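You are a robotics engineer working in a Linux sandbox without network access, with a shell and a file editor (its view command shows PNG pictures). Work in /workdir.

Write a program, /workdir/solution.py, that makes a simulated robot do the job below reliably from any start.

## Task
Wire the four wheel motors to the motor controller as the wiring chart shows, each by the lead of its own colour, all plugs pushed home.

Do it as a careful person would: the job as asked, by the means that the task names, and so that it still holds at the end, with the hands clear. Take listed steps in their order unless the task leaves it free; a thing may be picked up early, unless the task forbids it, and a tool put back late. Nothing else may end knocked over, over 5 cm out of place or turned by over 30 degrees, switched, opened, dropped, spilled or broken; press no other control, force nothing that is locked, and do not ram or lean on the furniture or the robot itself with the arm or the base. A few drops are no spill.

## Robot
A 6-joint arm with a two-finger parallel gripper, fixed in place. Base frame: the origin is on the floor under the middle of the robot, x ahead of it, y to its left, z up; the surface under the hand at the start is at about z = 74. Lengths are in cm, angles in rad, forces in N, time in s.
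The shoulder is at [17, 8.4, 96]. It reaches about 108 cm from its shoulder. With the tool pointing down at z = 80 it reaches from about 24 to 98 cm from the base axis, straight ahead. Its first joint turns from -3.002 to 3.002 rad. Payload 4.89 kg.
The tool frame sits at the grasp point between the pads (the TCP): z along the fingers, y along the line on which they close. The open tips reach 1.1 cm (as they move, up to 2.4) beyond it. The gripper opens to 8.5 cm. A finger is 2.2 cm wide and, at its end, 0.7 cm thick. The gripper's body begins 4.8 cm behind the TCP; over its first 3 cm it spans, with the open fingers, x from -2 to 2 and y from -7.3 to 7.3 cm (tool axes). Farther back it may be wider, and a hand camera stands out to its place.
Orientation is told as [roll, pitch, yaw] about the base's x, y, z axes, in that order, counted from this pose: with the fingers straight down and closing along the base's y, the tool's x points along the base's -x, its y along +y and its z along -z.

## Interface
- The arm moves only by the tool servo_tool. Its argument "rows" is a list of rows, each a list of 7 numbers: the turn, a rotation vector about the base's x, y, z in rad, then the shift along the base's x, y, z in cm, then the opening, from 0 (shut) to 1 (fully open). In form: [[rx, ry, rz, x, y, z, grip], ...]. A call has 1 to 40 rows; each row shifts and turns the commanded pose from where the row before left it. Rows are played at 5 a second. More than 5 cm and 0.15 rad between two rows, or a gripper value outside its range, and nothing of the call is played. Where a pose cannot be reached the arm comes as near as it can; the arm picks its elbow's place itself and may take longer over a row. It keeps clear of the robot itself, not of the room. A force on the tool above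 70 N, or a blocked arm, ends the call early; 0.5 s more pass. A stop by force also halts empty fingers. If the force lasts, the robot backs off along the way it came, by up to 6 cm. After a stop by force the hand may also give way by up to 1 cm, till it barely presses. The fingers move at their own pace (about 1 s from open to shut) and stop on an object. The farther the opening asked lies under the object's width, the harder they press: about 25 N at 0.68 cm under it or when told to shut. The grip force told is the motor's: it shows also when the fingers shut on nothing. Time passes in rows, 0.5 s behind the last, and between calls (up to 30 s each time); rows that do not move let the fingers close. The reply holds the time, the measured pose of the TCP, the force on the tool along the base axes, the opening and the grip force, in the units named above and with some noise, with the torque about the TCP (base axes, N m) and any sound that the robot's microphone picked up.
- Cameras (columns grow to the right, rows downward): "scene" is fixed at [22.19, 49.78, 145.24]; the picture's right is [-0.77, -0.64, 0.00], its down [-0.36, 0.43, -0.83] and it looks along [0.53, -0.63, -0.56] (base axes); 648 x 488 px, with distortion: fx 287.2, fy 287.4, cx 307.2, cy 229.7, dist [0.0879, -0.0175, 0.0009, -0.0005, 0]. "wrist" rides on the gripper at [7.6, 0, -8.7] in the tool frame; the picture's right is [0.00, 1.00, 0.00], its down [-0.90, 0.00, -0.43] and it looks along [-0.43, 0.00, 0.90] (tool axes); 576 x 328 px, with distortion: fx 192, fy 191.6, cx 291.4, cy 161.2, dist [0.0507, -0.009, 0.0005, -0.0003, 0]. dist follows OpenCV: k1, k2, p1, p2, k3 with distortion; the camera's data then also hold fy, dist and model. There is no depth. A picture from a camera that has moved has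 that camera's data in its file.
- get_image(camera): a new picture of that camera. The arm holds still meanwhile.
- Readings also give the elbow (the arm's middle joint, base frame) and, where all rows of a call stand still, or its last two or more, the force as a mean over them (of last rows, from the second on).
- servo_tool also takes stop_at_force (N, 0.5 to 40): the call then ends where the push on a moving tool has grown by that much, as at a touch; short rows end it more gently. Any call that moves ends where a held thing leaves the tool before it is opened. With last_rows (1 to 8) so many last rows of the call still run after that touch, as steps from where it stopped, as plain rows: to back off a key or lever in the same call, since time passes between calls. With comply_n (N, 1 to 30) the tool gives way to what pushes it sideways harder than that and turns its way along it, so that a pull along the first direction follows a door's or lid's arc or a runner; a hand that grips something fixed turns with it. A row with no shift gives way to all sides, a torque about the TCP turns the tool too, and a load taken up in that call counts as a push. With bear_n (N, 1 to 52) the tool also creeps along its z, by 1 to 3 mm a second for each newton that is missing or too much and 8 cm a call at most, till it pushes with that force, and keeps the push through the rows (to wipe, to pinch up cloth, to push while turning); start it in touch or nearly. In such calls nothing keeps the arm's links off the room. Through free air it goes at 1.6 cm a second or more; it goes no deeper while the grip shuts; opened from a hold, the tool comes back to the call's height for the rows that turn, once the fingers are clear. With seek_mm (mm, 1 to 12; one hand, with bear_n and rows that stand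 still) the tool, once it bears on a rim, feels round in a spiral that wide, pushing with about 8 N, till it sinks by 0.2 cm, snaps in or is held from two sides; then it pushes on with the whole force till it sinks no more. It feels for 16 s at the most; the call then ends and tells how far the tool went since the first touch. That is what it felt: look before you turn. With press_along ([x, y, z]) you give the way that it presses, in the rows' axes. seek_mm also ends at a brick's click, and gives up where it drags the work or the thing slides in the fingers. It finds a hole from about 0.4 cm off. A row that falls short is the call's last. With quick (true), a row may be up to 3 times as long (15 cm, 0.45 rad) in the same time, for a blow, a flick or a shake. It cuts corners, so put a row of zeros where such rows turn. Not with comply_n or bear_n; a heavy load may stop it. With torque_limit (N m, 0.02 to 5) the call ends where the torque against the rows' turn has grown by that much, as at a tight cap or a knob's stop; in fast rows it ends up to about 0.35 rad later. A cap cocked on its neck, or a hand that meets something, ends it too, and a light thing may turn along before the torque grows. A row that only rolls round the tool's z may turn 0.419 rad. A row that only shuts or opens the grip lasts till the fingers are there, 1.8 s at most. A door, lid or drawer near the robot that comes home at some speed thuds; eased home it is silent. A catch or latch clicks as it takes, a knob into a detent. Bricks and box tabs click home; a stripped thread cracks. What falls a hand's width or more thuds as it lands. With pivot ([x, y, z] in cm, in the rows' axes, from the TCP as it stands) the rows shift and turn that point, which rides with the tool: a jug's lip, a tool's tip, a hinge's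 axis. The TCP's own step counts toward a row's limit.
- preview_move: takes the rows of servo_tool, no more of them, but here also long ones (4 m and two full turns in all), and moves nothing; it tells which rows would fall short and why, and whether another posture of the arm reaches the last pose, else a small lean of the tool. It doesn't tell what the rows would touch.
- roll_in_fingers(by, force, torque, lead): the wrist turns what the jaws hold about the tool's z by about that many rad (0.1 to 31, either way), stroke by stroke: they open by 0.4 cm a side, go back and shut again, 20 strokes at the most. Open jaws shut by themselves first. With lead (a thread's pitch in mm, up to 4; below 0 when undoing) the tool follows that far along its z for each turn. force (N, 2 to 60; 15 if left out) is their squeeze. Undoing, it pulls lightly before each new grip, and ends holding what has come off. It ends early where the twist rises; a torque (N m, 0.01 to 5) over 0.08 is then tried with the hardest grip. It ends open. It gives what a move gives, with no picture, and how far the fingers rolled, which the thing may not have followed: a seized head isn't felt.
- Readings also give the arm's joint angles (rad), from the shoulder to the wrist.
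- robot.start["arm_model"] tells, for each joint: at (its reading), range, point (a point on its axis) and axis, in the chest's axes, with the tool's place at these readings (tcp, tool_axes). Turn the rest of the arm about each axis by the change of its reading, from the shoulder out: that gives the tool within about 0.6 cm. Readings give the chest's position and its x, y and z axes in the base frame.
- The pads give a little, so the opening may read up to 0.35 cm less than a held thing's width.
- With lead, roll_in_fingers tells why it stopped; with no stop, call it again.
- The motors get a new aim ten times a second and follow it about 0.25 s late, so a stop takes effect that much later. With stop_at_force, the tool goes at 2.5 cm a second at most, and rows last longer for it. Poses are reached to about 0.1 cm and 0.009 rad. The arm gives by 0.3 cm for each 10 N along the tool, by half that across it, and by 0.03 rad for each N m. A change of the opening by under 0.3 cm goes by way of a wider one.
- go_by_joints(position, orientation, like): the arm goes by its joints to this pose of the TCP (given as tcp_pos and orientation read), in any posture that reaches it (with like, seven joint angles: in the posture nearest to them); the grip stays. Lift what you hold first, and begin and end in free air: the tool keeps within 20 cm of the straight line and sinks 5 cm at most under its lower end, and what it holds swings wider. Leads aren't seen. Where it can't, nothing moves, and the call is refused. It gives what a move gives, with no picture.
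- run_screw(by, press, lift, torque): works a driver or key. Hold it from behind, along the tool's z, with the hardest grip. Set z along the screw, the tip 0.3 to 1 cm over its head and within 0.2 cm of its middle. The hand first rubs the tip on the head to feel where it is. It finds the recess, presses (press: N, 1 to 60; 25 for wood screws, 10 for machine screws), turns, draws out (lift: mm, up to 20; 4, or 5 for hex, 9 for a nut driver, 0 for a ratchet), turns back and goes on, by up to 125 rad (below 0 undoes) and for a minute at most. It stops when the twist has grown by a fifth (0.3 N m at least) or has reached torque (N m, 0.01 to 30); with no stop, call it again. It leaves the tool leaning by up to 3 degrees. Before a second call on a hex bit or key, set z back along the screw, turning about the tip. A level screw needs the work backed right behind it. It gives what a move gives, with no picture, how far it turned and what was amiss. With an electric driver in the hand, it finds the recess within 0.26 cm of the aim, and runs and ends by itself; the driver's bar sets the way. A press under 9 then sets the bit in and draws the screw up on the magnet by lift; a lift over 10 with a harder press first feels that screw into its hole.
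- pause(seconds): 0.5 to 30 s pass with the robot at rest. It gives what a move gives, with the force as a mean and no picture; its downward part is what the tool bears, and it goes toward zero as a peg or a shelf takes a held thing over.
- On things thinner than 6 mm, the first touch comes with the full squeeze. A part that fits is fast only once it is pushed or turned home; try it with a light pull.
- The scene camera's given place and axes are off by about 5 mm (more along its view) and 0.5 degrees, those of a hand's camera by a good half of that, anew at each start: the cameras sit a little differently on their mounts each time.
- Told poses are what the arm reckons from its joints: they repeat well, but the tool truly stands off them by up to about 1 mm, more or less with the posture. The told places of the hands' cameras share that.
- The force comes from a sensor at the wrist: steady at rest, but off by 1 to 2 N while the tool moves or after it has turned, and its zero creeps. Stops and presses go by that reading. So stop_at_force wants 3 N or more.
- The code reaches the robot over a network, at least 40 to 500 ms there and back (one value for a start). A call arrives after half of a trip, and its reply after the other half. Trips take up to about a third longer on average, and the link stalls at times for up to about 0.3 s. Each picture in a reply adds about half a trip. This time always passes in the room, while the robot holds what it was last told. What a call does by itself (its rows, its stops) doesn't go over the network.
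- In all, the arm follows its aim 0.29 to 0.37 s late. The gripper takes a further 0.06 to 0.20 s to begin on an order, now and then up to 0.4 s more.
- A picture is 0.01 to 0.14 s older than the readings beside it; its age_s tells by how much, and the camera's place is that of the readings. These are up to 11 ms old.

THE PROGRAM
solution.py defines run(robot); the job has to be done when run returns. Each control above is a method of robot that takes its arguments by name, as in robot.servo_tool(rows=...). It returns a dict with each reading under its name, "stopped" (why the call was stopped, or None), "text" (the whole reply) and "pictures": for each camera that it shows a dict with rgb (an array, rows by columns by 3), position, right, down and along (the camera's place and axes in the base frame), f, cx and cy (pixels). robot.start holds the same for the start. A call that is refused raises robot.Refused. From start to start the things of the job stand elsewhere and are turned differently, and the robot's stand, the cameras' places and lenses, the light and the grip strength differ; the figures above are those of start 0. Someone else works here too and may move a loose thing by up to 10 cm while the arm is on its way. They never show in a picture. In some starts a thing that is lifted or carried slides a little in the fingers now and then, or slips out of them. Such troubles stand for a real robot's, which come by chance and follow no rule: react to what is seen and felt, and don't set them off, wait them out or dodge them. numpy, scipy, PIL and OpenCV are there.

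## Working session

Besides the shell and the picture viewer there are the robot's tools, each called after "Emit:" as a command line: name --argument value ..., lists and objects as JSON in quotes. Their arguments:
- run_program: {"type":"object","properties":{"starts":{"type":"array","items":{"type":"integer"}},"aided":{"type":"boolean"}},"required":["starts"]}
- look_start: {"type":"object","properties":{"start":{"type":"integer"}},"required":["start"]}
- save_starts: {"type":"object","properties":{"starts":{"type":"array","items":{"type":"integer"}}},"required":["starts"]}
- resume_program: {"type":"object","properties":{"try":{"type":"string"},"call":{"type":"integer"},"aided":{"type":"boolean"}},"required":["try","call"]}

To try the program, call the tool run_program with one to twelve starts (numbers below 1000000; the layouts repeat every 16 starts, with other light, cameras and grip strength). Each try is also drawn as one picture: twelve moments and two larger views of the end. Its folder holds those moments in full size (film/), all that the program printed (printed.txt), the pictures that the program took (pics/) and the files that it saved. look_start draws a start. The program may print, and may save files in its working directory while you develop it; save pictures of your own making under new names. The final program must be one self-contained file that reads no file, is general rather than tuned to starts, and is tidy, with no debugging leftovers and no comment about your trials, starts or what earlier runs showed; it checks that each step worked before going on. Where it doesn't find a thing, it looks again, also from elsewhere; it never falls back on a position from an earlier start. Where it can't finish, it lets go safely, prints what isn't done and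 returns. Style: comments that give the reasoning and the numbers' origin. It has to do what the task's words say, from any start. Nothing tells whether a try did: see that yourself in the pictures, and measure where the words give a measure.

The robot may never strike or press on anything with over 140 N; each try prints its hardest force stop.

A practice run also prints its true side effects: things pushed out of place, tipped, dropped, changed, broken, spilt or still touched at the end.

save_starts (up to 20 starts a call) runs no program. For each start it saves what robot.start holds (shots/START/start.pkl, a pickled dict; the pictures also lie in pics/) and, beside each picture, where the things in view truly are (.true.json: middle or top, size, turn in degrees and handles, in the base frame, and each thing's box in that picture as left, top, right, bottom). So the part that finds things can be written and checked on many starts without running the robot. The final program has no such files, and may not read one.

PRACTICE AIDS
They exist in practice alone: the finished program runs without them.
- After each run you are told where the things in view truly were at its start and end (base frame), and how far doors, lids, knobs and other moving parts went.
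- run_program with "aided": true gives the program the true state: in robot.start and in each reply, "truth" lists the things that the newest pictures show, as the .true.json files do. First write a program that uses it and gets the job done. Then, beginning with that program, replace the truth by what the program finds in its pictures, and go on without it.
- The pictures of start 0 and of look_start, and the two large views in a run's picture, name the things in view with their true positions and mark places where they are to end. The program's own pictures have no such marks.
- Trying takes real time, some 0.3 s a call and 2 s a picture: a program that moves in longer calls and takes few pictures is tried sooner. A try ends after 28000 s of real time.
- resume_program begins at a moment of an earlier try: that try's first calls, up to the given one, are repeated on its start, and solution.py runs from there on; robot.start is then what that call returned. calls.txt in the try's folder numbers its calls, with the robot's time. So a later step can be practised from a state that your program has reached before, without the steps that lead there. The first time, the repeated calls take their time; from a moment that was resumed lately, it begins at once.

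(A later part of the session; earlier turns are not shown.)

```bash
cd /workdir && cat src/p5_job.py
```

```text
# ---------------------------------------------------------------- choosing a grip

HOVER = 12.0                # finger tips this high over the bench pass over the whole rig
CARRY_HEIGHT = 9.0          # a carried plug passes over the plugged leads, at most 6.8 high
STANDOFF = 4.5              # from here on the way to a socket is straight and level
NOSE = BARREL_HALF + PIN_LENGTH
LEAN = 0.15                 # keeps the knuckles off the controller and the pin in sight


def hand_body(place, axes, opening):
    """Points that outline the gripper, its camera and the wrist at this pose."""
    # Along the tool's z: half the width, and how far the outside stands beyond the pad's face.
    stations = [-24, -12, -10, -7.8, -6, -3, -1.9, -1.3, 0, 1.5, TIP_REACH]
    widths = [6.5, 6.5, 3.8, 3.8, 2, 2, 1.4, 1.4, 1.1, 1.1, FINGER_HALF_WIDTH]
    backs = [5.4, 5.4, 5.4, 5.4, 5.2, 3.7, 3.2, 1.45, 1.15, 1.15, FINGER_THICKNESS]
    z = np.union1d(stations, np.arange(-12, 2))[:, None, None]
    x = np.interp(z, stations, widths) * np.linspace(-1, 1, 3)[:, None]
    y = (np.interp(z, stations, backs) + opening / 2) * np.linspace(-1, 1, 11)
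    gripper = np.stack(np.broadcast_arrays(x, y, z), -1).reshape(-1, 3)
    camera = np.mgrid[5.5:10.5:3j, -5.5:5.5:7j, -12:-7.3:2j].reshape(3, -1).T
    return place + np.vstack([gripper, camera]) @ axes.T


class Grip:
    """A way to pinch something at `spot`, with the lowest corner of the tips `floor` over the bench."""

    def __init__(self, spot, heading, lean, opening, floor):
        self.spot, self.heading, self.opening = spot, heading, opening
        self.axes = tool_axes(heading, lean)
        tips = at_height(spot, floor + FINGER_HALF_WIDTH * abs(np.sin(lean)))
        self.place = tips - TIP_REACH * self.axes[:, 2]
        self.cost = 0.0

    def back(self, distance):
        return self.place - distance * self.axes[:, 2]

    def fits(self, rig):
        return rig.clearance(hand_body(self.place, self.axes, self.opening)) > 0.5

    def leads_in_way(self, taken, half_length):
        """The share of the fingers' ground that other leads cover: on the bench, and above it."""
        ground = plane_grid(at_height(self.spot, 0), ahead(self.heading), leftward(self.heading),
                            half_length, self.opening / 2 + FINGER_THICKNESS + 0.1, 0.2)
        layers = taken(ground + np.arange(CORD_RADIUS, 7, 0.25)[:, None, None, None] * UP)
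        return layers[:4].any(0).mean(), layers[4:].any(0).mean()


def cheapest(hand, grips):
    """The cheapest of these grips that the arm reaches; or None."""
    for grip in sorted(grips, key=lambda grip: grip.cost)[:25]:
        if hand.can_reach((grip.back(HOVER), grip.axes), (grip.place, grip.axes)):
            return grip
    return None


def barrel_grips(rig, plug, taken):
    """Grips on the barrel that leave its front free; a cost over 1 means a lead hangs in the way."""
    grips = []
    for opening in (3.2, 2.3):
        # The pads end some 0.6 cm behind the barrel's face, so they never meet the socket's face.
        ways = [Grip(plug.along(-0.3), plug.heading, lean, opening, 0.13) for lean in (LEAN, 0.03, 0.33)]
        low, high = ways[0].leads_in_way(taken, 1.9)
        for grip, cost in zip(ways, (0, 0.15, 0.25)):
            grip.cost = cost + 0.05 * (3.2 - opening) + min(2 * low, 0.6) + 20 * high
        grips += [grip for grip in ways if grip.fits(rig)]
    return grips


def cord_grips(rig, cord, taken):
    """Grips on the cord; the nearer to the plug, the better the plug follows."""
    grips = []
    for index in range(1, len(cord) - 1):
        line = heading_of(cord[index - 1] - cord[index + 1])
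        ways = [Grip(cord[index], line + turn, lean, 1.7, 0.08) for turn in (0, np.pi) for lean in (0.03, 0.25)]
        low, high = ways[0].leads_in_way(taken, 1.4)
        for grip, cost in zip(ways, (0, 0.15, 0, 0.15)):
            grip.cost = cost + 0.1 * index + 10 * low + 20 * high + 0.2 * abs(wrap(grip.heading - rig.heading))
        grips += [grip for grip in ways if grip.fits(rig)]
    return grips


# ---------------------------------------------------------------- the job

class Job:
    """Takes one plug after another to its socket, looking over the bench anew before each."""

    def __init__(self, hand, rig, chart):
        self.hand, self.rig = hand, rig
        self.colours = {name: colour for colour, port in chart.items() for name in (colour, port)}
        self.failures = dict.fromkeys(self.colours, 0)
        self.held = None        # the plug in the fingers, in the tool's frame

    def open_sockets(self, colour=None):
        return [name for name, own in self.colours.items()
                if name not in self.rig.plugged and colour in (None, own)]

    def seated(self, name):
        """Where this socket's plug is when it is home."""
        return Plug(self.colours[name], self.rig.sockets[name] - BARREL_HALF * self.rig.inward, self.rig.inward)

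    # ---- looking

    def look_down(self, depth, left, height):
        """A picture of the bench with the camera there, or as near as the arm can get it."""
        axes = tool_axes(self.rig.heading, 0.1)
        depth = min(depth, -9.0)    # keeps the wrist in front of the chart
        for share in np.linspace(1, 0, 9):
            place = self.rig.point(-9 + share * (depth + 9), share * left, height) - axes @ CAMERA_IN_TOOL
            if self.hand.can_reach((place, axes)):
                break
        return self.hand.look_from(place, axes)

    def overview(self, wide):
        """Pictures of the whole bench; staggered, so that they also tell how high a lead hangs."""
        spots = [(-19, -32), (-27, 0), (-19, 32)]
        if wide:
            spots = [(-14, -50), (-30, -36), (-12, -20), (-22, 0), (-12, 20), (-30, 36), (-14, 50)]
        if self.rig.local(self.hand.place)[1] > 0:
            spots.reverse()
        self.hand.opening = FULL_OPENING
        return [self.look_down(depth, left, 32) for depth, left in spots]

    def close_look(self, plug):
        """The plug as two near pictures show it (None if it is gone), and those pictures."""
        depth, left, _ = self.rig.local(plug.centre)
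        pictures = [self.look_down(depth - 13, left - 6, 22.5), self.look_down(depth - 5, left + 6, 22.5)]
        for found in loose_plugs(pictures, self.rig, plug.colour):
            if np.linalg.norm(found.centre - plug.centre) < 1.5:
                # It may rest on another lead, so its height and tilt are fitted as well.
                return fit_plug(pictures, self.rig, found, (0.5, 0.5, 0.15, 0.3, 0.05))[0], pictures
        return None, pictures

    def gap(self, name, pictures):
        """How far the plug stands out of this socket; None if it is not there."""
        home = self.seated(name)
        plug, overlap = fit_plug(pictures, self.rig, home, (0.5, 0.05, 0.03, 0.03, 0.02))
        return (home.centre - plug.centre) @ home.axis if overlap > 0.5 else None

    def choices(self, pictures, wide):
        """Each loose plug with its socket and a cost; the cheapest is to be taken first."""
        rig, found = self.rig, []
        for colour in PAINTS:
            names = sorted(self.open_sockets(colour), key=lambda name: rig.sockets[name] @ rig.left)
            plugs = loose_plugs(pictures, rig, colour)[:len(names)] if names else []
            if len(plugs) < len(names) and not wide:
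                continue
            # Left plug to left socket, so that the lead is not twisted into a loop.
            plugs.sort(key=lambda plug: plug.centre @ rig.left)
            if len(plugs) == 1:
                names.sort(key=lambda name: np.linalg.norm(rig.sockets[name] - plugs[0].centre))
            for plug, mate, name in zip(plugs, plugs[::-1], names):
                grips = barrel_grips(rig, plug, leads_at(pictures, plug, trace_cord(pictures, plug)))
                # Leads will gather in front of the controller, so plugs that lie there go first.
                # One under another lead waits, as does one that would drag its mate far along.
                stretch = np.linalg.norm(rig.sockets[name] - mate.centre) - np.linalg.norm(plug.centre - mate.centre)
                cost = (np.linalg.norm(plug.centre - rig.origin) + 25 * self.failures[name]
                        + 30 * min([grip.cost for grip in grips] + [2 if grips else 0])
                        + (2 * max(stretch - 8, 0) if mate is not plug else 0))
                found.append((cost, plug, name))
        return sorted(found, key=lambda choice: choice[0])

    # ---- handling

    def pinch(self, grip, least, most):
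        """Go down and shut; True if the fingers then hold something of a width in this range."""
        hand = self.hand
        hand.opening = grip.opening
        if hand.move(grip.back(HOVER), grip.axes) and hand.move(grip.back(2.5), step=2.0, rest=3):
            unloaded = hand.force()
            hand.move(grip.place, step=0.25, rest=2, stop_at_force=4)
            # A tip may have come down on a cord. The arm gives 0.03 cm a newton: take that back.
            load = (hand.force() - unloaded) @ UP
            if load > 1.5:
                hand.move(hand.place + (0.05 + 0.03 * load) * UP)
            if np.linalg.norm(hand.place - grip.place) < 0.45 and least < hand.grip(0) < most:
                return True
        self.let_go()
        return False

    def let_go(self):
        """Open just enough to pass between plugged neighbours and draw back along the fingers."""
        hand = self.hand
        hand.grip(max(2.6, hand.reading["opening"] + 0.5))
        self.held = None
        rise = max(BENCH + HOVER + TIP_REACH - hand.place[2], 0)
        if not hand.move(hand.place - rise * hand.axes[:, 2], step=2.0, rest=1):
            hand.move(at_height(hand.place, HOVER + TIP_REACH), step=2.0)

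    def way_out(self, plug):
        """The shift that takes a plug straight out from beside or under the rig."""
        depth = self.rig.local(plug.along([-NOSE, NOSE]))[:, 0].max()
        return -max(depth + 2.0, 0) * self.rig.inward

    def draw_clear(self, plug, cord, taken):
        """Draw a plug that cannot be gripped where it lies to a free spot, by its cord."""
        hand, rig = self.hand, self.rig
        grip = cheapest(hand, cord_grips(rig, cord, taken))
        if grip is None or grip.cost > 3.5:
            return False
        anchors = [mate.along(-4) for mate in rig.plugged.values() if mate.colour == plug.colour]

        def cost(shift):
            moved = Plug(plug.colour, plug.centre + shift, plug.axis)
            depth = rig.local(moved.centre)[0]
            around = Grip(moved.centre, moved.heading, 0, 5.0, 0).leads_in_way(taken, 3.0)
            taut = sum(max(np.linalg.norm(grip.spot + shift - anchor)
                           - max(np.linalg.norm(grip.spot - anchor), 18), 0) for anchor in anchors)
            # A cord pulls well and pushes badly; the bench ends 26 cm in front of the rig.
            return (0.1 * np.linalg.norm(shift) + unit(shift) @ unit(plug.centre - grip.spot)
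                    + 4 * around[0] + 12 * around[1] + 0.3 * taut + max(depth + 5.5, -21 - depth, 0))

        shifts = [length * ahead(angle) for length in (4, 6.5, 9, 12) for angle in np.arange(12) * np.pi / 6]
        lifted = grip.place + 0.7 * UP
        shift = next((shift for shift in sorted(shifts, key=cost)[:12]
                      if hand.can_reach((lifted, grip.axes), (lifted + shift, grip.axes))), None)
        if shift is None or not self.pinch(grip, 0.04, 1.0):
            return False
        drawn = hand.move(lifted, step=0.5) and hand.move(lifted + shift, step=0.5, stop_at_force=6)
        hand.move(hand.place - 0.4 * UP, step=0.2, stop_at_force=4)
        self.let_go()
        return drawn

    def in_hand(self):
        """The held plug in the base frame."""
        place, axes = self.hand.measured()
        return Plug(self.held.colour, place + axes @ self.held.centre, axes @ self.held.axis)

    def hold(self, plug):
        """Note that the fingers hold this plug; the pads centre it and turn it their way."""
        place, axes = self.hand.measured()
        self.held = Plug(plug.colour, (plug.centre - place) @ axes * [1, 0, 1], plug.axis @ axes * [1, 0, 1])

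    def holding(self):
        return abs(self.hand.reading["opening"] - 2 * BARREL_RADIUS) < 0.4

    def pose_for(self, tip):
        """The pose that holds the plug level, square to the rig, with the end of its pin there."""
        axes = tool_axes(self.rig.heading, np.clip(np.arcsin(self.held.axis[2]), 0, 0.55))
        return tip - axes @ self.held.along(NOSE), axes

    def carry(self, name):
        """Lift the plug and bring it in front of its socket; a snagged lead stops the move."""
        hand, rig = self.hand, self.rig
        plug = self.in_hand()
        out = self.way_out(plug)
        wait = rig.sockets[name] - STANDOFF * rig.inward
        way = [(hand.place + out + (BENCH + CARRY_HEIGHT - plug.centre[2]) * UP, hand.axes),
               self.pose_for(at_height(wait, CARRY_HEIGHT)), self.pose_for(wait)]
        if out.any():
            way = [(hand.place + 0.8 * UP, hand.axes), (hand.place + out + 1.5 * UP, hand.axes)] + way
        # 6 N is over the sensor's 2 N of drift and under what draws a plug from its socket.
        return all(hand.move(*pose, step=1.5, stop_at_force=6) and self.holding() for pose in way)

    def check_hold(self, play):
        """See where the plug sits in the fingers now; False if it cannot be pushed in like this."""
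        plug, overlap = fit_plug([self.hand.look()], self.rig, self.in_hand(), play)
        if overlap > 0.6:
            self.hold(plug)
        free_front = -self.held.along(BARREL_HALF)[0] - FINGER_HALF_WIDTH
        return self.holding() and overlap > 0.3 and free_front > 0.1 and -0.15 < self.held.axis[2] < 0.6

    def is_fast(self):
        """Try the held plug with a light pull: 0.15 cm of the arm's give make about 4 N."""
        hand, inward = self.hand, self.rig.inward
        rest = hand.place
        hand.move(rest, rest=2)
        slack = hand.force()
        hand.move(rest - 0.15 * inward, rest=3)
        return (hand.force() - slack) @ inward > 1.8

    def insert(self, name):
        """Push the held plug into its socket; True once it has snapped in or withstands a pull."""
        hand, inward = self.hand, self.rig.inward
        socket = self.rig.sockets[name]
        play = (0.1, 0.05, 0.1, 0, 0.04)
        for search in (3, 6, 8):
            if not self.check_hold(play):
                return False
            mouth, axes = self.pose_for(socket)
            if not hand.move(mouth - 0.8 * inward, axes, step=0.5, stop_at_force=5):
                return False
            hand.heard = ""
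            hand.move(mouth + 1.2 * inward, step=0.12, stop_at_force=4)
            touch = (hand.place - mouth) @ inward
            if "snap" not in hand.heard:
                hand.press(inward, 15, seek_mm=search)
            sunk = (hand.place - mouth) @ inward
            if self.holding() and ("snap" in hand.heard or (sunk > 0.6 and self.is_fast())):
                hand.move(hand.place + 0.8 * inward, step=0.08, stop_at_force=10)
                return True
            if not (self.holding() and hand.move(mouth - STANDOFF * inward, axes, step=0.5, rest=2, stop_at_force=6)):
                return False
            # The pin met the face, which tells where the plug sits lengthwise; what the next
            # picture shows beyond that is a slide up or down.
            self.hold(self.in_hand().changed(np.array([-touch, 0, 0, 0, 0])))
            play = (0.03, 0.05, 0.3, 0, 0.06)
        return False

    def lay_down(self):
        """Put a held plug back on the bench, clear of the rig, and let go."""
        hand = self.hand
        if self.held and self.holding():
            hand.move(hand.place + 2 * self.way_out(self.in_hand()), step=0.5, stop_at_force=6)
            drop = self.in_hand().centre[2] - BENCH - BARREL_RADIUS - 0.1
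            hand.move(hand.place - drop * UP, step=0.4, stop_at_force=4)
        self.let_go()

    def press_home(self, name, gap):
        """Take a plug that stands out of its socket by `gap` again and push it in."""
        hand, inward = self.hand, self.rig.inward
        spot = self.seated(name).along(-gap - 0.5)
        grip = Grip(spot, self.rig.heading, LEAN, 2.6, spot[2] - BENCH - 0.8)
        if self.pinch(grip, 1.1, 1.8):
            hand.press(inward, 20, seek_mm=1)
            self.let_go()

    def wire(self, plug, name, pictures):
        """One go at this plug; True if it got into its socket or to a better place."""
        hand, rig = self.hand, self.rig
        plug, near = self.close_look(plug)
        if plug is None:
            return False
        cord = trace_cord(near, plug)
        taken = leads_at(near + pictures, plug, cord)
        grip = cheapest(hand, barrel_grips(rig, plug, taken))
        # After failures the two ways of dealing with a crowded plug take turns.
        crowded = grip is None or (grip.cost > 1) != (self.failures[name] % 3 == 2)
        if crowded and self.draw_clear(plug, cord, taken):
            return True
        if grip is None or not self.pinch(grip, 1.15, 1.7):
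            return False
        self.hold(plug)
        if not (self.carry(name) and self.insert(name)):
            self.lay_down()
            return False
        self.let_go()
        rig.plugged[name] = self.seated(name)
        return self.inspect([name])

    def inspect(self, names):
        """Look at plugged sockets from above; push home what stands out, strike off what is gone."""
        left = np.mean([self.rig.local(self.rig.sockets[name])[1] for name in names])
        doubtful = list(names)
        for count, side in enumerate((0, 5, -5, 0)):
            picture = self.look_down(-9, left + side, 22.5)
            gaps = {name: self.gap(name, [picture]) for name in doubtful}
            doubtful = [name for name, gap in gaps.items() if gap is None or gap > 0.25]
            if not doubtful:
                return True
            for name in doubtful:
                if gaps[name] is not None and count in (1, 2):
                    self.press_home(name, gaps[name])
        for name in doubtful:
            del self.rig.plugged[name]
        return False

    def work(self):
        """Wire until a last look finds all eight plugs home."""
        motors = sorted(PAINTS, key=lambda colour: self.rig.sockets[colour] @ self.rig.left)
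        searches = 0
        for _ in range(30):
            if not self.open_sockets():
                if all([self.inspect(group) for group in (motors[:2], [0, 1, 2, 3], motors[2:])]):
                    return
            pictures = self.overview(wide=searches > 0)
            choices = self.choices(pictures, wide=searches > 0)
            searches = 0 if choices else searches + 1
            if searches > 2:
                raise GiveUp("a plug is nowhere to be seen on the bench")
            if choices:
                _, plug, name = choices[0]
                if not self.wire(plug, name, pictures):
                    self.failures[name] += 1
        raise GiveUp("too many goes failed")


def run(robot):
    hand, job = Hand(robot), None
    try:
        rig = survey(hand)
        job = Job(hand, rig, read_chart(hand, rig))
        job.work()
        print("All eight plugs are home.")
    except (GiveUp, robot.Refused) as reason:
        missing = job.open_sockets() if job else "all"
        print(f"Not done: {reason}. Sockets without their plug: {missing}")
    if job:
        if hand.opening == 0:
            job.lay_down()
        hand.move(job.rig.point(-14, 0, 26), tool_axes(job.rig.heading, 0.1))
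```

```bash
cd /workdir && cat src/p4_plugs.py src/dev.py src/p3_chart.py; cat build.sh dv.py mont.py
```

```text
# ---------------------------------------------------------------- seeing plugs and cords

class Plug:
    """A plug by the middle of its barrel and the direction of its pin."""

    def __init__(self, colour, centre, axis):
        self.colour, self.centre, self.axis = colour, centre, unit(axis)
        self.heading = heading_of(axis)
        self.side = leftward(self.heading)
        self.top = np.cross(self.axis, self.side)

    def along(self, distance):
        return self.centre + np.multiply.outer(distance, self.axis)

    def changed(self, change):
        """Shifted along its axis, side and top, then swung to the side and tipped up."""
        frame = np.array([self.axis, self.side, self.top])
        return Plug(self.colour, self.centre + change[:3] @ frame, self.axis + change[3:] @ frame[1:])

    def outline(self, picture, start, end, radius, end_radius=None):
        """The polygon that a round piece of it, from `start` to `end` on its axis, covers."""
        angles = np.arange(20) * np.pi / 10
        ring = np.outer(np.cos(angles), self.side) + np.outer(np.sin(angles), self.top)
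        corners = picture.project(np.vstack([self.along(start) + radius * ring,
                                             self.along(end) + (end_radius or radius) * ring]))
        return corners[cv2.convexHull(corners.astype(np.float32), returnPoints=False)[:, 0]]


def inside(polygon, pixels):
    """How deep the pixels lie in a convex polygon; negative outside it."""
    edges = np.roll(polygon, -1, 0) - polygon
    normals = np.c_[-edges[:, 1], edges[:, 0]] / (np.linalg.norm(edges, axis=1)[:, None] + 1e-9)
    return (pixels @ normals.T - (polygon * normals).sum(1)).min(-1)


def fill(mask, polygon, value):
    cv2.fillConvexPoly(mask, np.round(polygon * 16).astype(np.int32), value, shift=4)


def cap_outline(picture, rig, colour):
    """The patch of this colour's motor cap (2.2 cm long), with a small margin."""
    return Plug(colour, rig.sockets[colour], rig.inward).outline(picture, -0.1, 2.5, CAP_RADIUS + 0.2)


def fit_plug(pictures, rig, guess, play):
    """Fit the barrel's outline to the pictures; gives the plug and their overlap (0 to 1).

    `play` tells for each of the five changes of Plug.changed how far the guess may be off.
    """
    play = np.array(play, float)
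    free = np.flatnonzero(play)

    def posed(amounts):
        change = np.zeros(5)
        change[free] = amounts * play[free]
        return guess.changed(change)

    def drawn(plug, picture, pixels):
        depth = inside(plug.outline(picture, -BARREL_HALF, BARREL_HALF, BARREL_RADIUS), pixels)
        if (picture.place - plug.along(-BARREL_HALF)) @ plug.axis < 0:
            boot = plug.outline(picture, -BARREL_HALF, -BARREL_HALF - BOOT_LENGTH, 0.39, 0.26)
            depth = np.minimum(depth, -inside(boot, pixels))
        return 0.5 + 0.5 * np.tanh(depth)

    def evidence(plug, picture):
        """Pixels round the barrel, but for its cord, its motor and other leads, and their paint."""
        mask = np.zeros(picture.value.shape, np.uint8)
        fill(mask, plug.outline(picture, -BARREL_HALF - 0.6, BARREL_HALF + 0.6, BARREL_RADIUS + 0.5), 1)
        fill(mask, plug.outline(picture, -BARREL_HALF - BOOT_LENGTH, -5.0, 0.3, 0.7), 0)
        fill(mask, cap_outline(picture, rig, plug.colour), 0)
        for other in PAINTS.keys() - {plug.colour}:
            mask[picture.tint(other) > 0.5] = 0
        return picture, np.c_[columns, rows], np.clip(2 * picture.tint(plug.colour)[rows, columns] - 0.5, 0, 1)

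    def misfit(amounts):
        plug = posed(amounts)
        # Neighbouring pixels err alike, so each counts less than its own noise would allow.
        return np.concatenate([amounts] + [2 * (drawn(plug, picture, pixels) - paint)
                                           for picture, pixels, paint in seen])

    amounts = np.zeros(len(free))
    for _ in range(2):
        seen = [evidence(posed(amounts), picture) for picture in pictures]
        amounts = least_squares(misfit, amounts, max_nfev=20, ftol=1e-4).x
    plug = posed(amounts)
    both = np.hstack([[drawn(plug, picture, pixels), paint] for picture, pixels, paint in seen]) > 0.5
    return plug, both.all(0).sum() / max(both.any(0).sum(), 1)


def tail_strength(picture, plug):
    """How clearly a dark boot and then a cord of its colour show behind the plug (0 to 2)."""
    boot = picture.sample(picture.value, plug.along(-BARREL_HALF - np.linspace(0.3, 0.95, 5)), 255)
    ground = picture.sample(picture.value, plug.along(-2.5) + np.outer([-2, -1.5, 1.5, 2], plug.side))
    cord = plug.along(-np.linspace(3.0, 4.6, 6))[:, None] + np.outer(np.linspace(-0.4, 0.4, 9), plug.side)
    paint = picture.sample(picture.tint(plug.colour), cord).max(1)
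    return np.clip(2 * paint, 0, 1).mean() + np.clip(1 - boot.min() / (ground.max() + 1), 0, 1)


def lies_alone(picture, plug, mask):
    """Whether the paint ends with the barrel and bench shows beside the cord: no beam, no cloth."""
    across = np.outer(np.linspace(-0.8, 0.8, 9), plug.side)
    beyond = [picture.sample(mask.astype(np.float32), plug.along(way * np.linspace(2.6, 4, 5))[:, None]
                             + across, 0.7).mean() for way in (1, -1)]
    beside = [picture.sample(picture.bare(), plug.along(-np.linspace(2, 6, 9))[:, None]
                             + way * 1.4 * plug.side + across).mean() for way in (1, -1)]
    return max(beyond) < 0.55 and min(beside) > 0.12


def find_plugs(picture, rig, colour):
    """The plugs of this colour that lie on the bench, each with its overlap."""
    mask = (picture.tint(colour) > 0.5).astype(np.uint8)
    fill(mask, cap_outline(picture, rig, colour), 0)
    for plug in rig.plugged.values():
        if plug.colour == colour:
            fill(mask, plug.outline(picture, -BARREL_HALF - 0.6, BARREL_HALF, BARREL_RADIUS + 0.2), 0)
    room = cv2.GaussianBlur(cv2.distanceTransform(mask, cv2.DIST_L2, 5), (0, 0), 1.0)
    peaks = np.argwhere((room == ndimage.maximum_filter(room, 9)) & (room > 1.6))
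    found = []
    for row, column in sorted(map(tuple, peaks), key=lambda peak: -room[peak]):
        if picture.rays([column, row])[2] > -0.4:
            continue
        centre = picture.hit([column, row], UP * (BENCH + BARREL_RADIUS))
        radius = room[row, column] * ((centre - picture.place) @ picture.axes[2]) / picture.focal[0]
        depth, left, _ = rig.local(centre)
        if (not (0.45 < radius < 1.2 and -28 < depth < 16 and abs(left) < 70)
                or any(np.linalg.norm(centre - plug.centre) < 1.4 for plug, _ in found)):
            continue
        # The longest run of paint through the spot gives the barrel's line and middle.
        steps = np.linspace(-2.2, 2.2, 23)
        tries = [Plug(colour, centre, ahead(heading)) for heading in np.arange(18) * np.pi / 18]
        runs = [picture.sample(mask.astype(np.float32), plug.along(steps)[:, None]
                               + np.outer([-0.45, 0, 0.45], plug.side)).min(1) + 1e-6 for plug in tries]
        best = int(np.argmax(np.sum(runs, 1)))
        centre = tries[best].along(np.average(steps, weights=runs[best]))
        fits = [fit_plug([picture], rig, Plug(colour, centre, way * tries[best].axis), (1, 1, 0, 1, 0))
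                for way in (1, -1)]
        plug, overlap = max(fits, key=lambda fit: tail_strength(picture, fit[0]))
        if overlap > 0.6 and tail_strength(picture, plug) > 0.8 and lies_alone(picture, plug, mask):
            found.append((plug, overlap))
    return found


def loose_plugs(pictures, rig, colour):
    """The plugs of this colour on the bench, the surest first."""
    found = [(overlap - 0.004 * np.linalg.norm(plug.centre - picture.place), plug)
             for picture in pictures for plug, overlap in find_plugs(picture, rig, colour)]
    plugs = []
    for _, plug in sorted(found, key=lambda entry: -entry[0]):
        # What only seems to lie on the bench leaves that spot bare when seen from elsewhere.
        spot = plug.along([-0.7, 0, 0.7])
        bare = any(picture.sample(picture.bare(), spot).min() > 0.5 for picture in pictures)
        if not bare and all(np.linalg.norm(plug.centre - other.centre) > 1.4 for other in plugs):
            plugs.append(plug)
    return plugs


def trace_cord(pictures, plug):
    """Points 1 cm apart along the first 12 cm of the plug's cord, as far as it shows."""
    picture = min(pictures, key=lambda picture: np.linalg.norm(picture.place - plug.along(-6)))
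    points, heading = [plug.along(-BARREL_HALF - BOOT_LENGTH)], plug.heading + np.pi
    bends = np.linspace(-0.45, 0.45, 19)
    for count in range(12):
        # The cord sinks from the boot to the bench within about 6 cm.
        here = at_height(points[-1], max(CORD_RADIUS, BARREL_RADIUS - 0.09 * (count + 1)))
        ways = np.array([ahead(heading + bend) for bend in bends])
        paint = picture.sample(picture.tint(plug.colour),
                               here + ways[:, None] * np.linspace(0.5, 1.7, 7)[:, None]).mean(1)
        if paint.max() < 0.2:
            break
        heading += bends[paint.argmax()]
        points.append(here + ahead(heading))
    return np.array(points)


def leads_at(pictures, plug, cord):
    """A test of points for any lead but this plug and its traced cord.

    A point is taken only if it shows paint from two sides and bare bench from none.
    """
    layers = []
    for picture in pictures:
        if np.linalg.norm(picture.place - plug.centre) < 58:     # farther off a cord blurs away
            own = np.zeros(picture.value.shape, np.uint8)
            fill(own, plug.outline(picture, -BARREL_HALF - 0.3, BARREL_HALF + 0.3, BARREL_RADIUS + 0.35), 1)
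            for start, end in zip(cord, cord[1:]):
                fill(own, Plug(plug.colour, start, end - start).outline(picture, -0.3, 1.3, 0.6), 1)
            paint = np.max([picture.tint(colour) * (1 - own * (colour == plug.colour))
                            for colour in PAINTS], 0) > 0.25
            layers.append((picture, paint.astype(np.float32)))

    def taken(points):
        votes = np.zeros(points.shape[:-1])
        for picture, paint in layers:
            votes += picture.sample(paint, points) > 0.3
            votes -= len(layers) * (picture.sample(picture.bare(), points) > 0.9)
        return votes >= np.clip(len(layers), 1, 2)

    return taken



# ======== DEV ========
import pickle,time
np.set_printoptions(precision=2,suppress=True,linewidth=200)
_run=run; _log=open('log.txt','w'); _S={'n':0,'rig':None,'t':0,'truth':None,'ev':[]}
def _p(*a): print('%.0f'%_S['t'],*a,file=_log,flush=True)
def _f(x):
    r=_S['rig']
    if isinstance(x,Plug) and r: return f"{x.colour[0]}{r.local(x.centre)}@{np.degrees(wrap(x.heading-r.heading)):.0f}/{np.degrees(np.arcsin(x.axis[2])):.0f}"
    if isinstance(x,Grip): return f"grip{r.local(x.spot)[:2]} lean{-x.axes[2,0]:.2f} op{x.opening} c{x.cost:.2f}"
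    if isinstance(x,(Picture,Job,Hand,Rig)) or callable(x): return ''
    if isinstance(x,(list,tuple)): return '('+' '.join(filter(None,map(_f,x[:8])))+')' if not (x and isinstance(x[0],(Picture,Grip))) else ''
    if isinstance(x,np.ndarray): return str(x) if x.size<7 else f'arr{len(x)}'
    if isinstance(x,float): return '%.2f'%x
    return str(x)
def _w(o,n):
    f=o[n] if isinstance(o,dict) else getattr(o,n)
    def g(*a,**k):
        r=f(*a,**k)
        if n=='survey': _S['rig']=r; pickle.dump(dict(sockets=r.sockets,seat=a[0].seat,k=_S['n']),open('rig.pkl','wb'))
        _p(f"#{_S['n']}",n,_f(a),'->',_f(r))
        if r is False or n in('press_home','draw_clear'): _S['ev'].append(f"{n}{'' if r is False else '+'}@{_S['n']}")
        return r
    if isinstance(o,dict): o[n]=g
    else: setattr(o,n,g)
for _n in ('survey','read_chart','cheapest'): _w(globals(),_n)
_ch=Job.check_hold
def _ch2(s,*a):
    g=s.in_hand(); r=_ch(s,*a); q=s.in_hand(); T=[t for t in _S['truth'] or [] if t['name']==g.colour+' plug']
    pickle.dump(dict(g=(g.colour,g.centre,g.axis),pose=s.hand.measured()),open(f"H{_S['n']-1:03d}.pkl",'wb'))
    F=np.array([g.axis,g.side,g.top]); o=''
    if T: t=min(T,key=lambda t:np.linalg.norm(t['centre']-g.centre)); o=f"true {F@(t['centre']-g.centre)} tilt {t['tilt']}"
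    _p('   hold: fit',F@(q.centre-g.centre),'tilt %.0f>%.0f'%(np.degrees(g.axis[2]),np.degrees(q.axis[2])),'held',s.held.centre,o); return r
Job.check_hold=_ch2
for _n in ('choices','close_look','gap','pinch','draw_clear','carry','check_hold','is_fast','insert','lay_down','press_home','wire'): _w(Job,_n)
def run(robot):
    class Rb:
        def __getattr__(s,k): return getattr(robot,k)
        def servo_tool(s,**k):
            r=robot.servo_tool(**k); _S['t']=r['time']
            x=[l for l in r['text'].split('\n') if 'reach' in l or 'heard' in l or 'went since' in l]
            if r['stopped'] or x: _p('      st',_S['rig'].local(np.array(r['tcp_pos'])) if _S['rig'] else '',{a:b for a,b in k.items() if a not in('rows','press_along')},(r['stopped'] or '').split(';')[0].replace('the force on the tool changed by as much as was asked','force')[11:70],[l[-110:].replace('the tool went since the first touch','went') for l in x],'op',r['opening'],r.get('mean force',''))
            return r
        def get_image(s,camera):
            r=robot.get_image(camera=camera); _S['truth']=r.get('truth'); pickle.dump(r,open(f"L{_S['n']:03d}.pkl",'wb')); _S['n']+=1; return r
    t=time.process_time(); _run(Rb()); print('cpu %.0f'%(time.process_time()-t),'pics',_S['n'],' '.join(_S['ev']))

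# ---------------------------------------------------------------- the chart

def glyph(ink):
    """A digit's shape, freed of its place, size and slant by its moments, as a unit vector."""
    ink = np.clip(ink - 0.3 * ink.max(), 0, 0.45 * ink.max()) + 1e-9
    pixels = np.indices(ink.shape).reshape(2, -1)
    middle = np.average(pixels, 1, ink.ravel())
    stretch = np.linalg.cholesky(np.cov(pixels, aweights=ink.ravel()) + np.eye(2))
    square = np.mgrid[-2.3:2.3:24j, -2.3:2.3:24j]
    shape = ndimage.map_coordinates(ink, middle[:, None, None] + np.tensordot(stretch, square, 1), order=1)
    shape = ndimage.gaussian_filter(shape, 1.0)
    return unit(shape.ravel() - shape.mean())


def port_labels(picture, rig):
    """The white digits printed over the four rings."""
    patches = [picture.sample(picture.white, plane_grid(rig.sockets[port] + 2.35 * UP, -rig.left, -UP,
                                                        1.3, 1.25, 0.04)) for port in range(4)]
    return np.array([glyph(patch - np.percentile(patch, 30)) for patch in patches])


def chart_digit(picture, rig, colour):
    """The last sign of the chart's line '--- PORT n' whose stroke has this colour; or None."""
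    grid = plane_grid(rig.point(12, 0, 24), -rig.left, -UP, 34, 16, 0.07)
    sheet = picture.sample(picture.value, grid)
    strokes, _ = ndimage.label(picture.sample(picture.tint(colour), grid) > 0.45)
    for rows, columns in ndimage.find_objects(strokes):
        length = columns.stop - columns.start
        # The words are a quarter as high as the stroke is long and end within twice its length.
        middle, half = (rows.start + rows.stop) // 2, length // 4
        if length < max(50, 5 * (rows.stop - rows.start)) or middle < half:
            continue
        line = sheet[middle - half:middle + half + 1, columns.stop:columns.stop + 2 * length]
        paper = np.minimum(line[0], line[-1])
        ink = np.maximum(paper - line, 0)
        words = ndimage.find_objects(ndimage.label(ink.max(0) > max(15, 0.45 * ink.max(initial=0)))[0])
        if len(words) > 1:
            last = words[-1][0]
            return glyph(ink[:, max(last.start - 3, 0):last.stop + 3])
    return None


def read_chart(hand, rig):
    """The port of each colour: the one whose label looks like the digit in that colour's line."""
    likeness = {colour: [] for colour in PAINTS}
    for turn, left, distance in ((0, -14, 29), (0.15, -9, 33), (-0.15, -18, 28), (0, 0, 34)):
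        labels = port_labels(hand.look_from(*viewing_pose(
            rig.point(0, 0, PORT_HEIGHT), rig.heading + turn, 0.65, 22, 0.7)), rig)
        picture = hand.look_from(*viewing_pose(rig.point(12, left, 22), rig.heading, 0.35, distance, 1.05))
        for colour in PAINTS:
            digit = chart_digit(picture, rig, colour)
            if digit is not None:
                likeness[colour].append(labels @ digit)
        if all(likeness.values()):
            table = np.array([np.max(rows, 0) for rows in likeness.values()])
            ports = table.argmax(1)
            if len(set(ports)) == 4 and table.max(1).min() > 0.75:
                return dict(zip(PAINTS, map(int, ports)))
    raise GiveUp("the wiring chart could not be read")

cd /workdir; cat src/p[0-9]*.py > solution.py; [ "$1" = final ] || cat src/dev.py >> solution.py; python3 -m py_compile solution.py; date
import sys,glob,pickle
from geo import save,grid
for f in sorted(glob.glob('/workdir/src/p[0-9]*.py')): exec(compile(open(f).read(),f,'exec'))
def raw(f): return pickle.load(open(f,'rb'))
def pic(f,seat=np.zeros(6)): return Picture(raw(f)['pictures']['wrist'],seat)
def u8(a): return np.ascontiguousarray(np.clip(a,0,255).astype(np.uint8))
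def surveys():
    for f in sorted(glob.glob('/workdir/runs/00[58]_start*/rig.pkl')):
        d=raw(f); yield f[:-8],Rig(d['sockets']),d['seat'],d['k']
import sys
from geo import *
fs=sorted(glob.glob(sys.argv[1])); x0,y0,x1,y1=map(int,sys.argv[2].split(',')); k=float(sys.argv[3]); n=int(sys.argv[4])
ims=[]
for f in fs:
    im=cv2.resize(np.ascontiguousarray(load(f).rgb[::-1,::-1][y0:y1,x0:x1]),None,fx=k,fy=k,interpolation=cv2.INTER_CUBIC)
    cv2.putText(im,f.split('/')[-2].split('_')[-1][5:]+' '+f.split('/')[-1][1:-4],(3,im.shape[0]-6),0,.5,(255,0,255),1); ims.append(im)
save('a',grid(ims,n))
```

```bash
cd /workdir && cut -c1-190 runs/009_start0/log.txt | grep -v "choices\|cheapest" | head -130
```

```text
33 #12 survey () -> 
38 #14 read_chart () -> {'red': 2, 'yellow': 0, 'green': 1, 'blue': 3}
55 #19 close_look (r[-7.23 11.95  0.75]@13/0) -> (r[-7.2  11.93  0.65]@13/3)
64 #19 pinch (grip[-7.49 11.87] lean0.15 op3.2 c0.00 1.15 1.70) -> True
77 #19 carry (2) -> True
77    hold: fit [ 0.17  0.   -0.18] tilt -0>1 held [-0.52 -0.    2.21] true [0.14 0.06 0.05] tilt 87
77 #20 check_hold ((0.10 0.05 0.10 0 0.04)) -> True
83       st [-2.73 -2.21  7.49] {'stop_at_force': 4} row 11: force [] op 1.5 
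86       st [-1.85 -2.18  7.56] {'bear_n': 15, 'seek_mm': 3} row 6: it sank and bears again, or is held from two sides ['went: [0.53, -0.5, 0.08]', 'heard: snap'] op 1.5 [-5.22, 5.61, 1.46]
88       st [-1.85 -2.18  7.57] {'stop_at_force': 10} row 7: force [] op 1.5 
88 #20 insert (2) -> True
93 #21 gap (2) -> -0.01
93 #21 wire (r[-7.23 11.95  0.75]@13/0 2) -> True
111 #26 close_look (b[ -2.37 -15.     0.75]@14/0) -> (b[ -2.25 -15.02   0.68]@15/3)
120 #26 pinch (grip[ -2.54 -15.09] lean0.32 op2.3 c1.00 1.15 1.70) -> True
132 #26 carry (3) -> True
132    hold: fit [ 0.28  0.   -0.16] tilt 0>2 held [-0.53 -0.    2.51] true [0.11 0.08 0.08] tilt 87
132 #27 check_hold ((0.10 0.05 0.10 0 0.04)) -> True
138       st [-2.96 -6.7   7.76] {'stop_at_force': 4} row 15: force [] op 1.5 
151       st [-2.48 -6.69  7.87] {'bear_n': 15, 'seek_mm': 3} row 6: it sank and bears again, or is held from two sides ['went: [0.29, -0.26, 0.11]'] op 1.5 [-4.91, 5.97, -0.48]
154 #27 is_fast () -> True
157       st [-2.47 -6.68  7.87] {'stop_at_force': 10} row 9: force [] op 1.5 
157 #27 insert (3) -> True
161 #28 gap (3) -> 0.33
163 #29 gap (3) -> 0.31
172 #29 pinch (grip[-2.22 -6.75] lean0.15 op2.6 c0.00 1.10 1.80) -> True
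182       st [-2.06 -6.66  7.25] {'bear_n': 20, 'seek_mm': 1} row 6: it sank and bears again, or is held from two sides ['went: [0.33, -0.28, 0.12]', 'heard: snap'] op 1.5 [-4.97, 6.45, -0.4
185 #29 press_home (3 0.31) -> None
187 #30 gap (3) -> 0.06
187 #30 wire (b[ -2.37 -15.     0.75]@14/0 3) -> True
202 #35 close_look (y[-4.24 41.83  0.75]@-21/0) -> (y[-4.15 41.88  0.67]@-20/5)
211 #35 pinch (grip[-4.43 41.99] lean0.15 op3.2 c0.00 1.15 1.70) -> True
229 #35 carry (yellow) -> True
229    hold: fit [ 0.    0.   -0.01] tilt -0>-2 held [-0.32 -0.    2.02] true [0.05 0.11 0.08] tilt 85
229 #36 check_hold ((0.10 0.05 0.10 0 0.04)) -> True
235       st [-2.63 18.06  7.95] {'stop_at_force': 4} row 13: force [] op 1.5 
239       st [-1.82 18.14  8.12] {'bear_n': 15, 'seek_mm': 3} row 6: it sank and bears again, or is held from two sides ['went: [0.59, -0.45, 0.13]', 'heard: snap'] op 1.5 [-5.28, 6.9, 2.17]
240       st [-1.81 18.14  8.13] {'stop_at_force': 10} row 6: force [] op 1.5 
240 #36 insert (yellow) -> True
245 #37 gap (yellow) -> -0.03
245 #37 wire (y[-4.24 41.83  0.75]@-21/0 yellow) -> True
262 #42 close_look (y[-11.    23.03   0.75]@-44/0) -> (y[-11.02  23.07   0.83]@-43/6)
272 #42 pinch (grip[-11.23  23.28] lean0.15 op3.2 c0.00 1.15 1.70) -> True
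285 #42 carry (0) -> True
285    hold: fit [ 0.06  0.   -0.13] tilt 0>9 held [-0.49 -0.    2.  ] true [0.05 0.12 0.03] tilt 95
285 #43 check_hold ((0.10 0.05 0.10 0 0.04)) -> True
290       st [-2.77  6.83  7.13] {'stop_at_force': 4} row 10: force [] op 1.5 
294       st [-1.71  6.83  7.36] {'bear_n': 15, 'seek_mm': 3} row 6: it sank and bears again, or is held from two sides ['went: [0.57, -0.58, 0.2]', 'heard: snap'] op 1.5 [-5.9, 5.44, 2.23]
296       st [-1.71  6.83  7.36] {'stop_at_force': 10} row 6: force [] op 1.5 
296 #43 insert (0) -> True
301 #44 gap (0) -> 0.04
301 #44 wire (y[-11.    23.03   0.75]@-44/0 0) -> True
318 #49 close_look (r[-14.22  31.56   0.75]@80/0) -> (r[-14.2   31.58   0.64]@82/4)
330 #49 pinch (grip[-14.24  31.28] lean0.15 op3.2 c0.00 1.15 1.70) -> True
339 #49 carry (red) -> True
339    hold: fit [ 0.16  0.   -0.07] tilt 0>-0 held [-0.56 -0.    2.18] true [0.1  0.1  0.11] tilt 86
339 #50 check_hold ((0.10 0.05 0.10 0 0.04)) -> True
344       st [-2.99 31.03  8.05] {'stop_at_force': 4} row 11: force [] op 1.5 
348       st [-2.   31.1   8.17] {'bear_n': 15, 'seek_mm': 3} row 6: it sank and bears again, or is held from two sides ['went: [0.57, -0.47, 0.11]', 'heard: snap'] op 1.5 [-5.22, 5.09, 2.69
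350       st [-1.99 31.09  8.18] {'stop_at_force': 10} row 6: force [] op 1.5 
350 #50 insert (red) -> True
355 #51 gap (red) -> 0.01
355 #51 wire (r[-14.22  31.56   0.75]@80/0 red) -> True
369 #56 close_look (g[ -8.2  -19.49   0.75]@35/0) -> (g[ -8.13 -19.51   0.65]@33/1)
378 #56 pinch (grip[ -8.38 -19.67] lean0.15 op3.2 c0.00 1.15 1.70) -> True
394 #56 carry (1) -> True
394    hold: fit [ 0.44  0.   -0.35] tilt 0>3 held [-0.73 -0.    2.4 ] true [0.16 0.09 0.09] tilt 89
394 #57 check_hold ((0.10 0.05 0.10 0 0.04)) -> True
400       st [-2.86  2.31  7.62] {'stop_at_force': 4} row 15: force [] op 1.5 
407       st [-2.33  2.28  7.6 ] {'bear_n': 15, 'seek_mm': 3} row 6: it sank and bears again, or is held from two sides ['went: [0.19, -0.25, -0.01]'] op 1.5 [-4.38, 6.9, 0.13]
410 #57 is_fast () -> True
412       st [-2.31  2.28  7.62] {'stop_at_force': 10} row 9: force [] op 1.5 
412 #57 insert (1) -> True
417 #58 gap (1) -> 0.35
419 #59 gap (1) -> 0.39
428 #59 pinch (grip[-2.28  2.24] lean0.15 op2.6 c0.00 1.10 1.80) -> True
440       st [-2.01  2.31  7.21] {'bear_n': 20, 'seek_mm': 1} row 6: it sank and bears again, or is held from two sides ['went: [0.42, -0.36, 0.12]', 'heard: snap'] op 1.5 [-4.12, 7.08, 0.69
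443 #59 press_home (1 0.39) -> None
445 #60 gap (1) -> 0.05
445 #60 wire (g[ -8.2  -19.49   0.75]@35/0 1) -> True
462 #65 close_look (b[ -2.1  -26.39   0.75]@-51/0) -> (b[ -2.14 -26.44   0.81]@-49/-0)
472 #65 pinch (grip[ -2.33 -26.21] lean0.03 op2.3 c0.20 1.15 1.70) -> True
483 #65 carry (blue) -> True
483    hold: fit [ 0.19  0.   -0.35] tilt -0>-4 held [-0.37 -0.    1.99] true [0.05 0.08 0.07] tilt 84
483 #66 check_hold ((0.10 0.05 0.10 0 0.04)) -> True
489       st [ -2.47 -30.9    7.72] {'stop_at_force': 4} row 14: force [] op 1.5 
499       st [ -1.93 -30.95   7.7 ] {'bear_n': 15, 'seek_mm': 3} row 6: it sank and bears again, or is held from two sides ['went: [0.24, -0.3, -0.04]'] op 1.5 [-4.51, 6.65, -1.07]
502 #66 is_fast () -> True
504       st [ -1.87 -30.94   7.71] {'stop_at_force': 10} row 8: force [] op 1.5 
504 #66 insert (blue) -> True
509 #67 gap (blue) -> 0.11
509 #67 wire (b[ -2.1  -26.39   0.75]@-51/0 blue) -> True
525 #72 close_look (g[-15.81 -22.15   0.75]@-64/0) -> (g[-15.75 -22.2    0.6 ]@-64/4)
535 #72 pinch (grip[-15.88 -21.93] lean0.15 op2.3 c0.30 1.15 1.70) -> True
546 #72 carry (green) -> True
546    hold: fit [ 0.2  -0.   -0.34] tilt 0>3 held [-0.4  -0.    2.46] true [0.04 0.05 0.11] tilt 91
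546 #73 check_hold ((0.10 0.05 0.10 0 0.04)) -> True
551       st [ -2.6  -18.08   8.41] {'stop_at_force': 4} row 12: force [] op 1.5 
558       st [ -1.62 -17.93   8.25] {'bear_n': 15, 'seek_mm': 3} row 6: it sank and bears again, or is held from two sides ['went: [0.78, -0.55, -0.16]', 'heard: snap'] op 1.5 [-5.78, 5.82, 
560       st [ -1.59 -17.94   8.27] {'stop_at_force': 10} row 7: force [] op 1.5 
560 #73 insert (green) -> True
565 #74 gap (green) -> 0.02
565 #74 wire (g[-15.81 -22.15   0.75]@-64/0 green) -> True
566 #75 gap (blue) -> 0.11
566 #75 gap (green) -> 0.03
569 #76 gap (0) -> 0.03
569 #76 gap (1) -> 0.03
569 #76 gap (2) -> 0.00
569 #76 gap (3) -> 0.01
572 #77 gap (yellow) -> -0.00
572 #77 gap (red) -> 0.01
```

```bash
cd /workdir && ls runs/009_start12 | grep -v pkl; cut -c1-220 runs/009_start12/log.txt | awk '/#70 /{f=1} f' | head -60
```

```text
calls.txt
film
film.png
log.txt
pics
printed.txt
solution.py
577 #70 gap (blue) -> 0.37
580 #71 gap (blue) -> 0.36
589 #71 pinch (grip[ -2.3 -31. ] lean0.15 op2.6 c0.00 1.10 1.80) -> True
603       st [ -2.12 -31.04   7.77] {'bear_n': 20, 'seek_mm': 1} row 6: it sank and bears again, or is held from two sides ['went: [0.31, -0.38, 0.09]', 'heard: snap'] op 1.48 [-5.63, 5.75, 0.54]
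606 #71 press_home (blue 0.36) -> None
608 #72 gap (blue) -> -0.09
608 #72 wire (b[-16.47 -38.54   0.75]@-22/0 blue) -> True
619 #75 choices () -> ((91.93 y[-8.81 30.68  0.75]@38/0 yellow))
625 #77 close_look (y[-8.81 30.68  0.75]@38/0) -> (y[-8.84 30.71  0.85]@40/0)
625 #77 cheapest () -> grip[-9.06 30.51] lean0.15 op3.2 c3.81
625 #77 cheapest (()) -> None
625 #77 draw_clear (y[-8.84 30.71  0.85]@40/0 [[ 59.88 -17.3   74.85]]) -> False
636 #77 pinch (grip[-9.06 30.51] lean0.15 op3.2 c3.81 1.15 1.70) -> True
645       st [-7.83 20.57 10.75] {'stop_at_force': 6} row 8: force [] op 1.48 
645 #77 carry (yellow) -> False
656 #77 lay_down () -> None
656 #77 wire (y[-8.81 30.68  0.75]@38/0 yellow) -> False
666 #80 choices () -> ((47.27 y[-7.23 20.92  0.75]@-5/0 yellow))
674 #82 close_look (y[-7.23 20.92  0.75]@-5/0) -> (y[-7.27 20.93  0.74]@-5/4)
674 #82 cheapest () -> grip[-7.57 20.95] lean0.15 op3.2 c0.03
684 #82 pinch (grip[-7.57 20.95] lean0.15 op3.2 c0.03 1.15 1.70) -> True
692 #82 carry (yellow) -> True
692    hold: fit [ 0.11  0.   -0.15] tilt 0>-1 held [-0.52 -0.    2.19] true [0.01 0.02 0.04] tilt 86
692 #83 check_hold ((0.10 0.05 0.10 0 0.04)) -> True
699       st [-2.64 18.02  8.08] {'stop_at_force': 4} row 14: force [] op 1.48 
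708       st [-1.97 18.03  8.23] {'bear_n': 15, 'seek_mm': 3} row 6: it sank and bears again, or is held from two sides ['went: [0.43, -0.42, 0.13]', 'heard: snap'] op 1.48 [-4.9, 6.39, 0.1]
710       st [-1.97 18.03  8.24] {'stop_at_force': 10} row 6: force [] op 1.48 
710 #83 insert (yellow) -> True
715 #84 gap (yellow) -> 0.00
715 #84 wire (y[-7.23 20.92  0.75]@-5/0 yellow) -> True
720 #85 gap (blue) -> -0.09
720 #85 gap (green) -> 0.21
723 #86 gap (0) -> 0.09
723 #86 gap (1) -> 0.03
723 #86 gap (2) -> 0.01
723 #86 gap (3) -> 0.02
726 #87 gap (yellow) -> -0.02
726 #87 gap (red) -> 0.16
```

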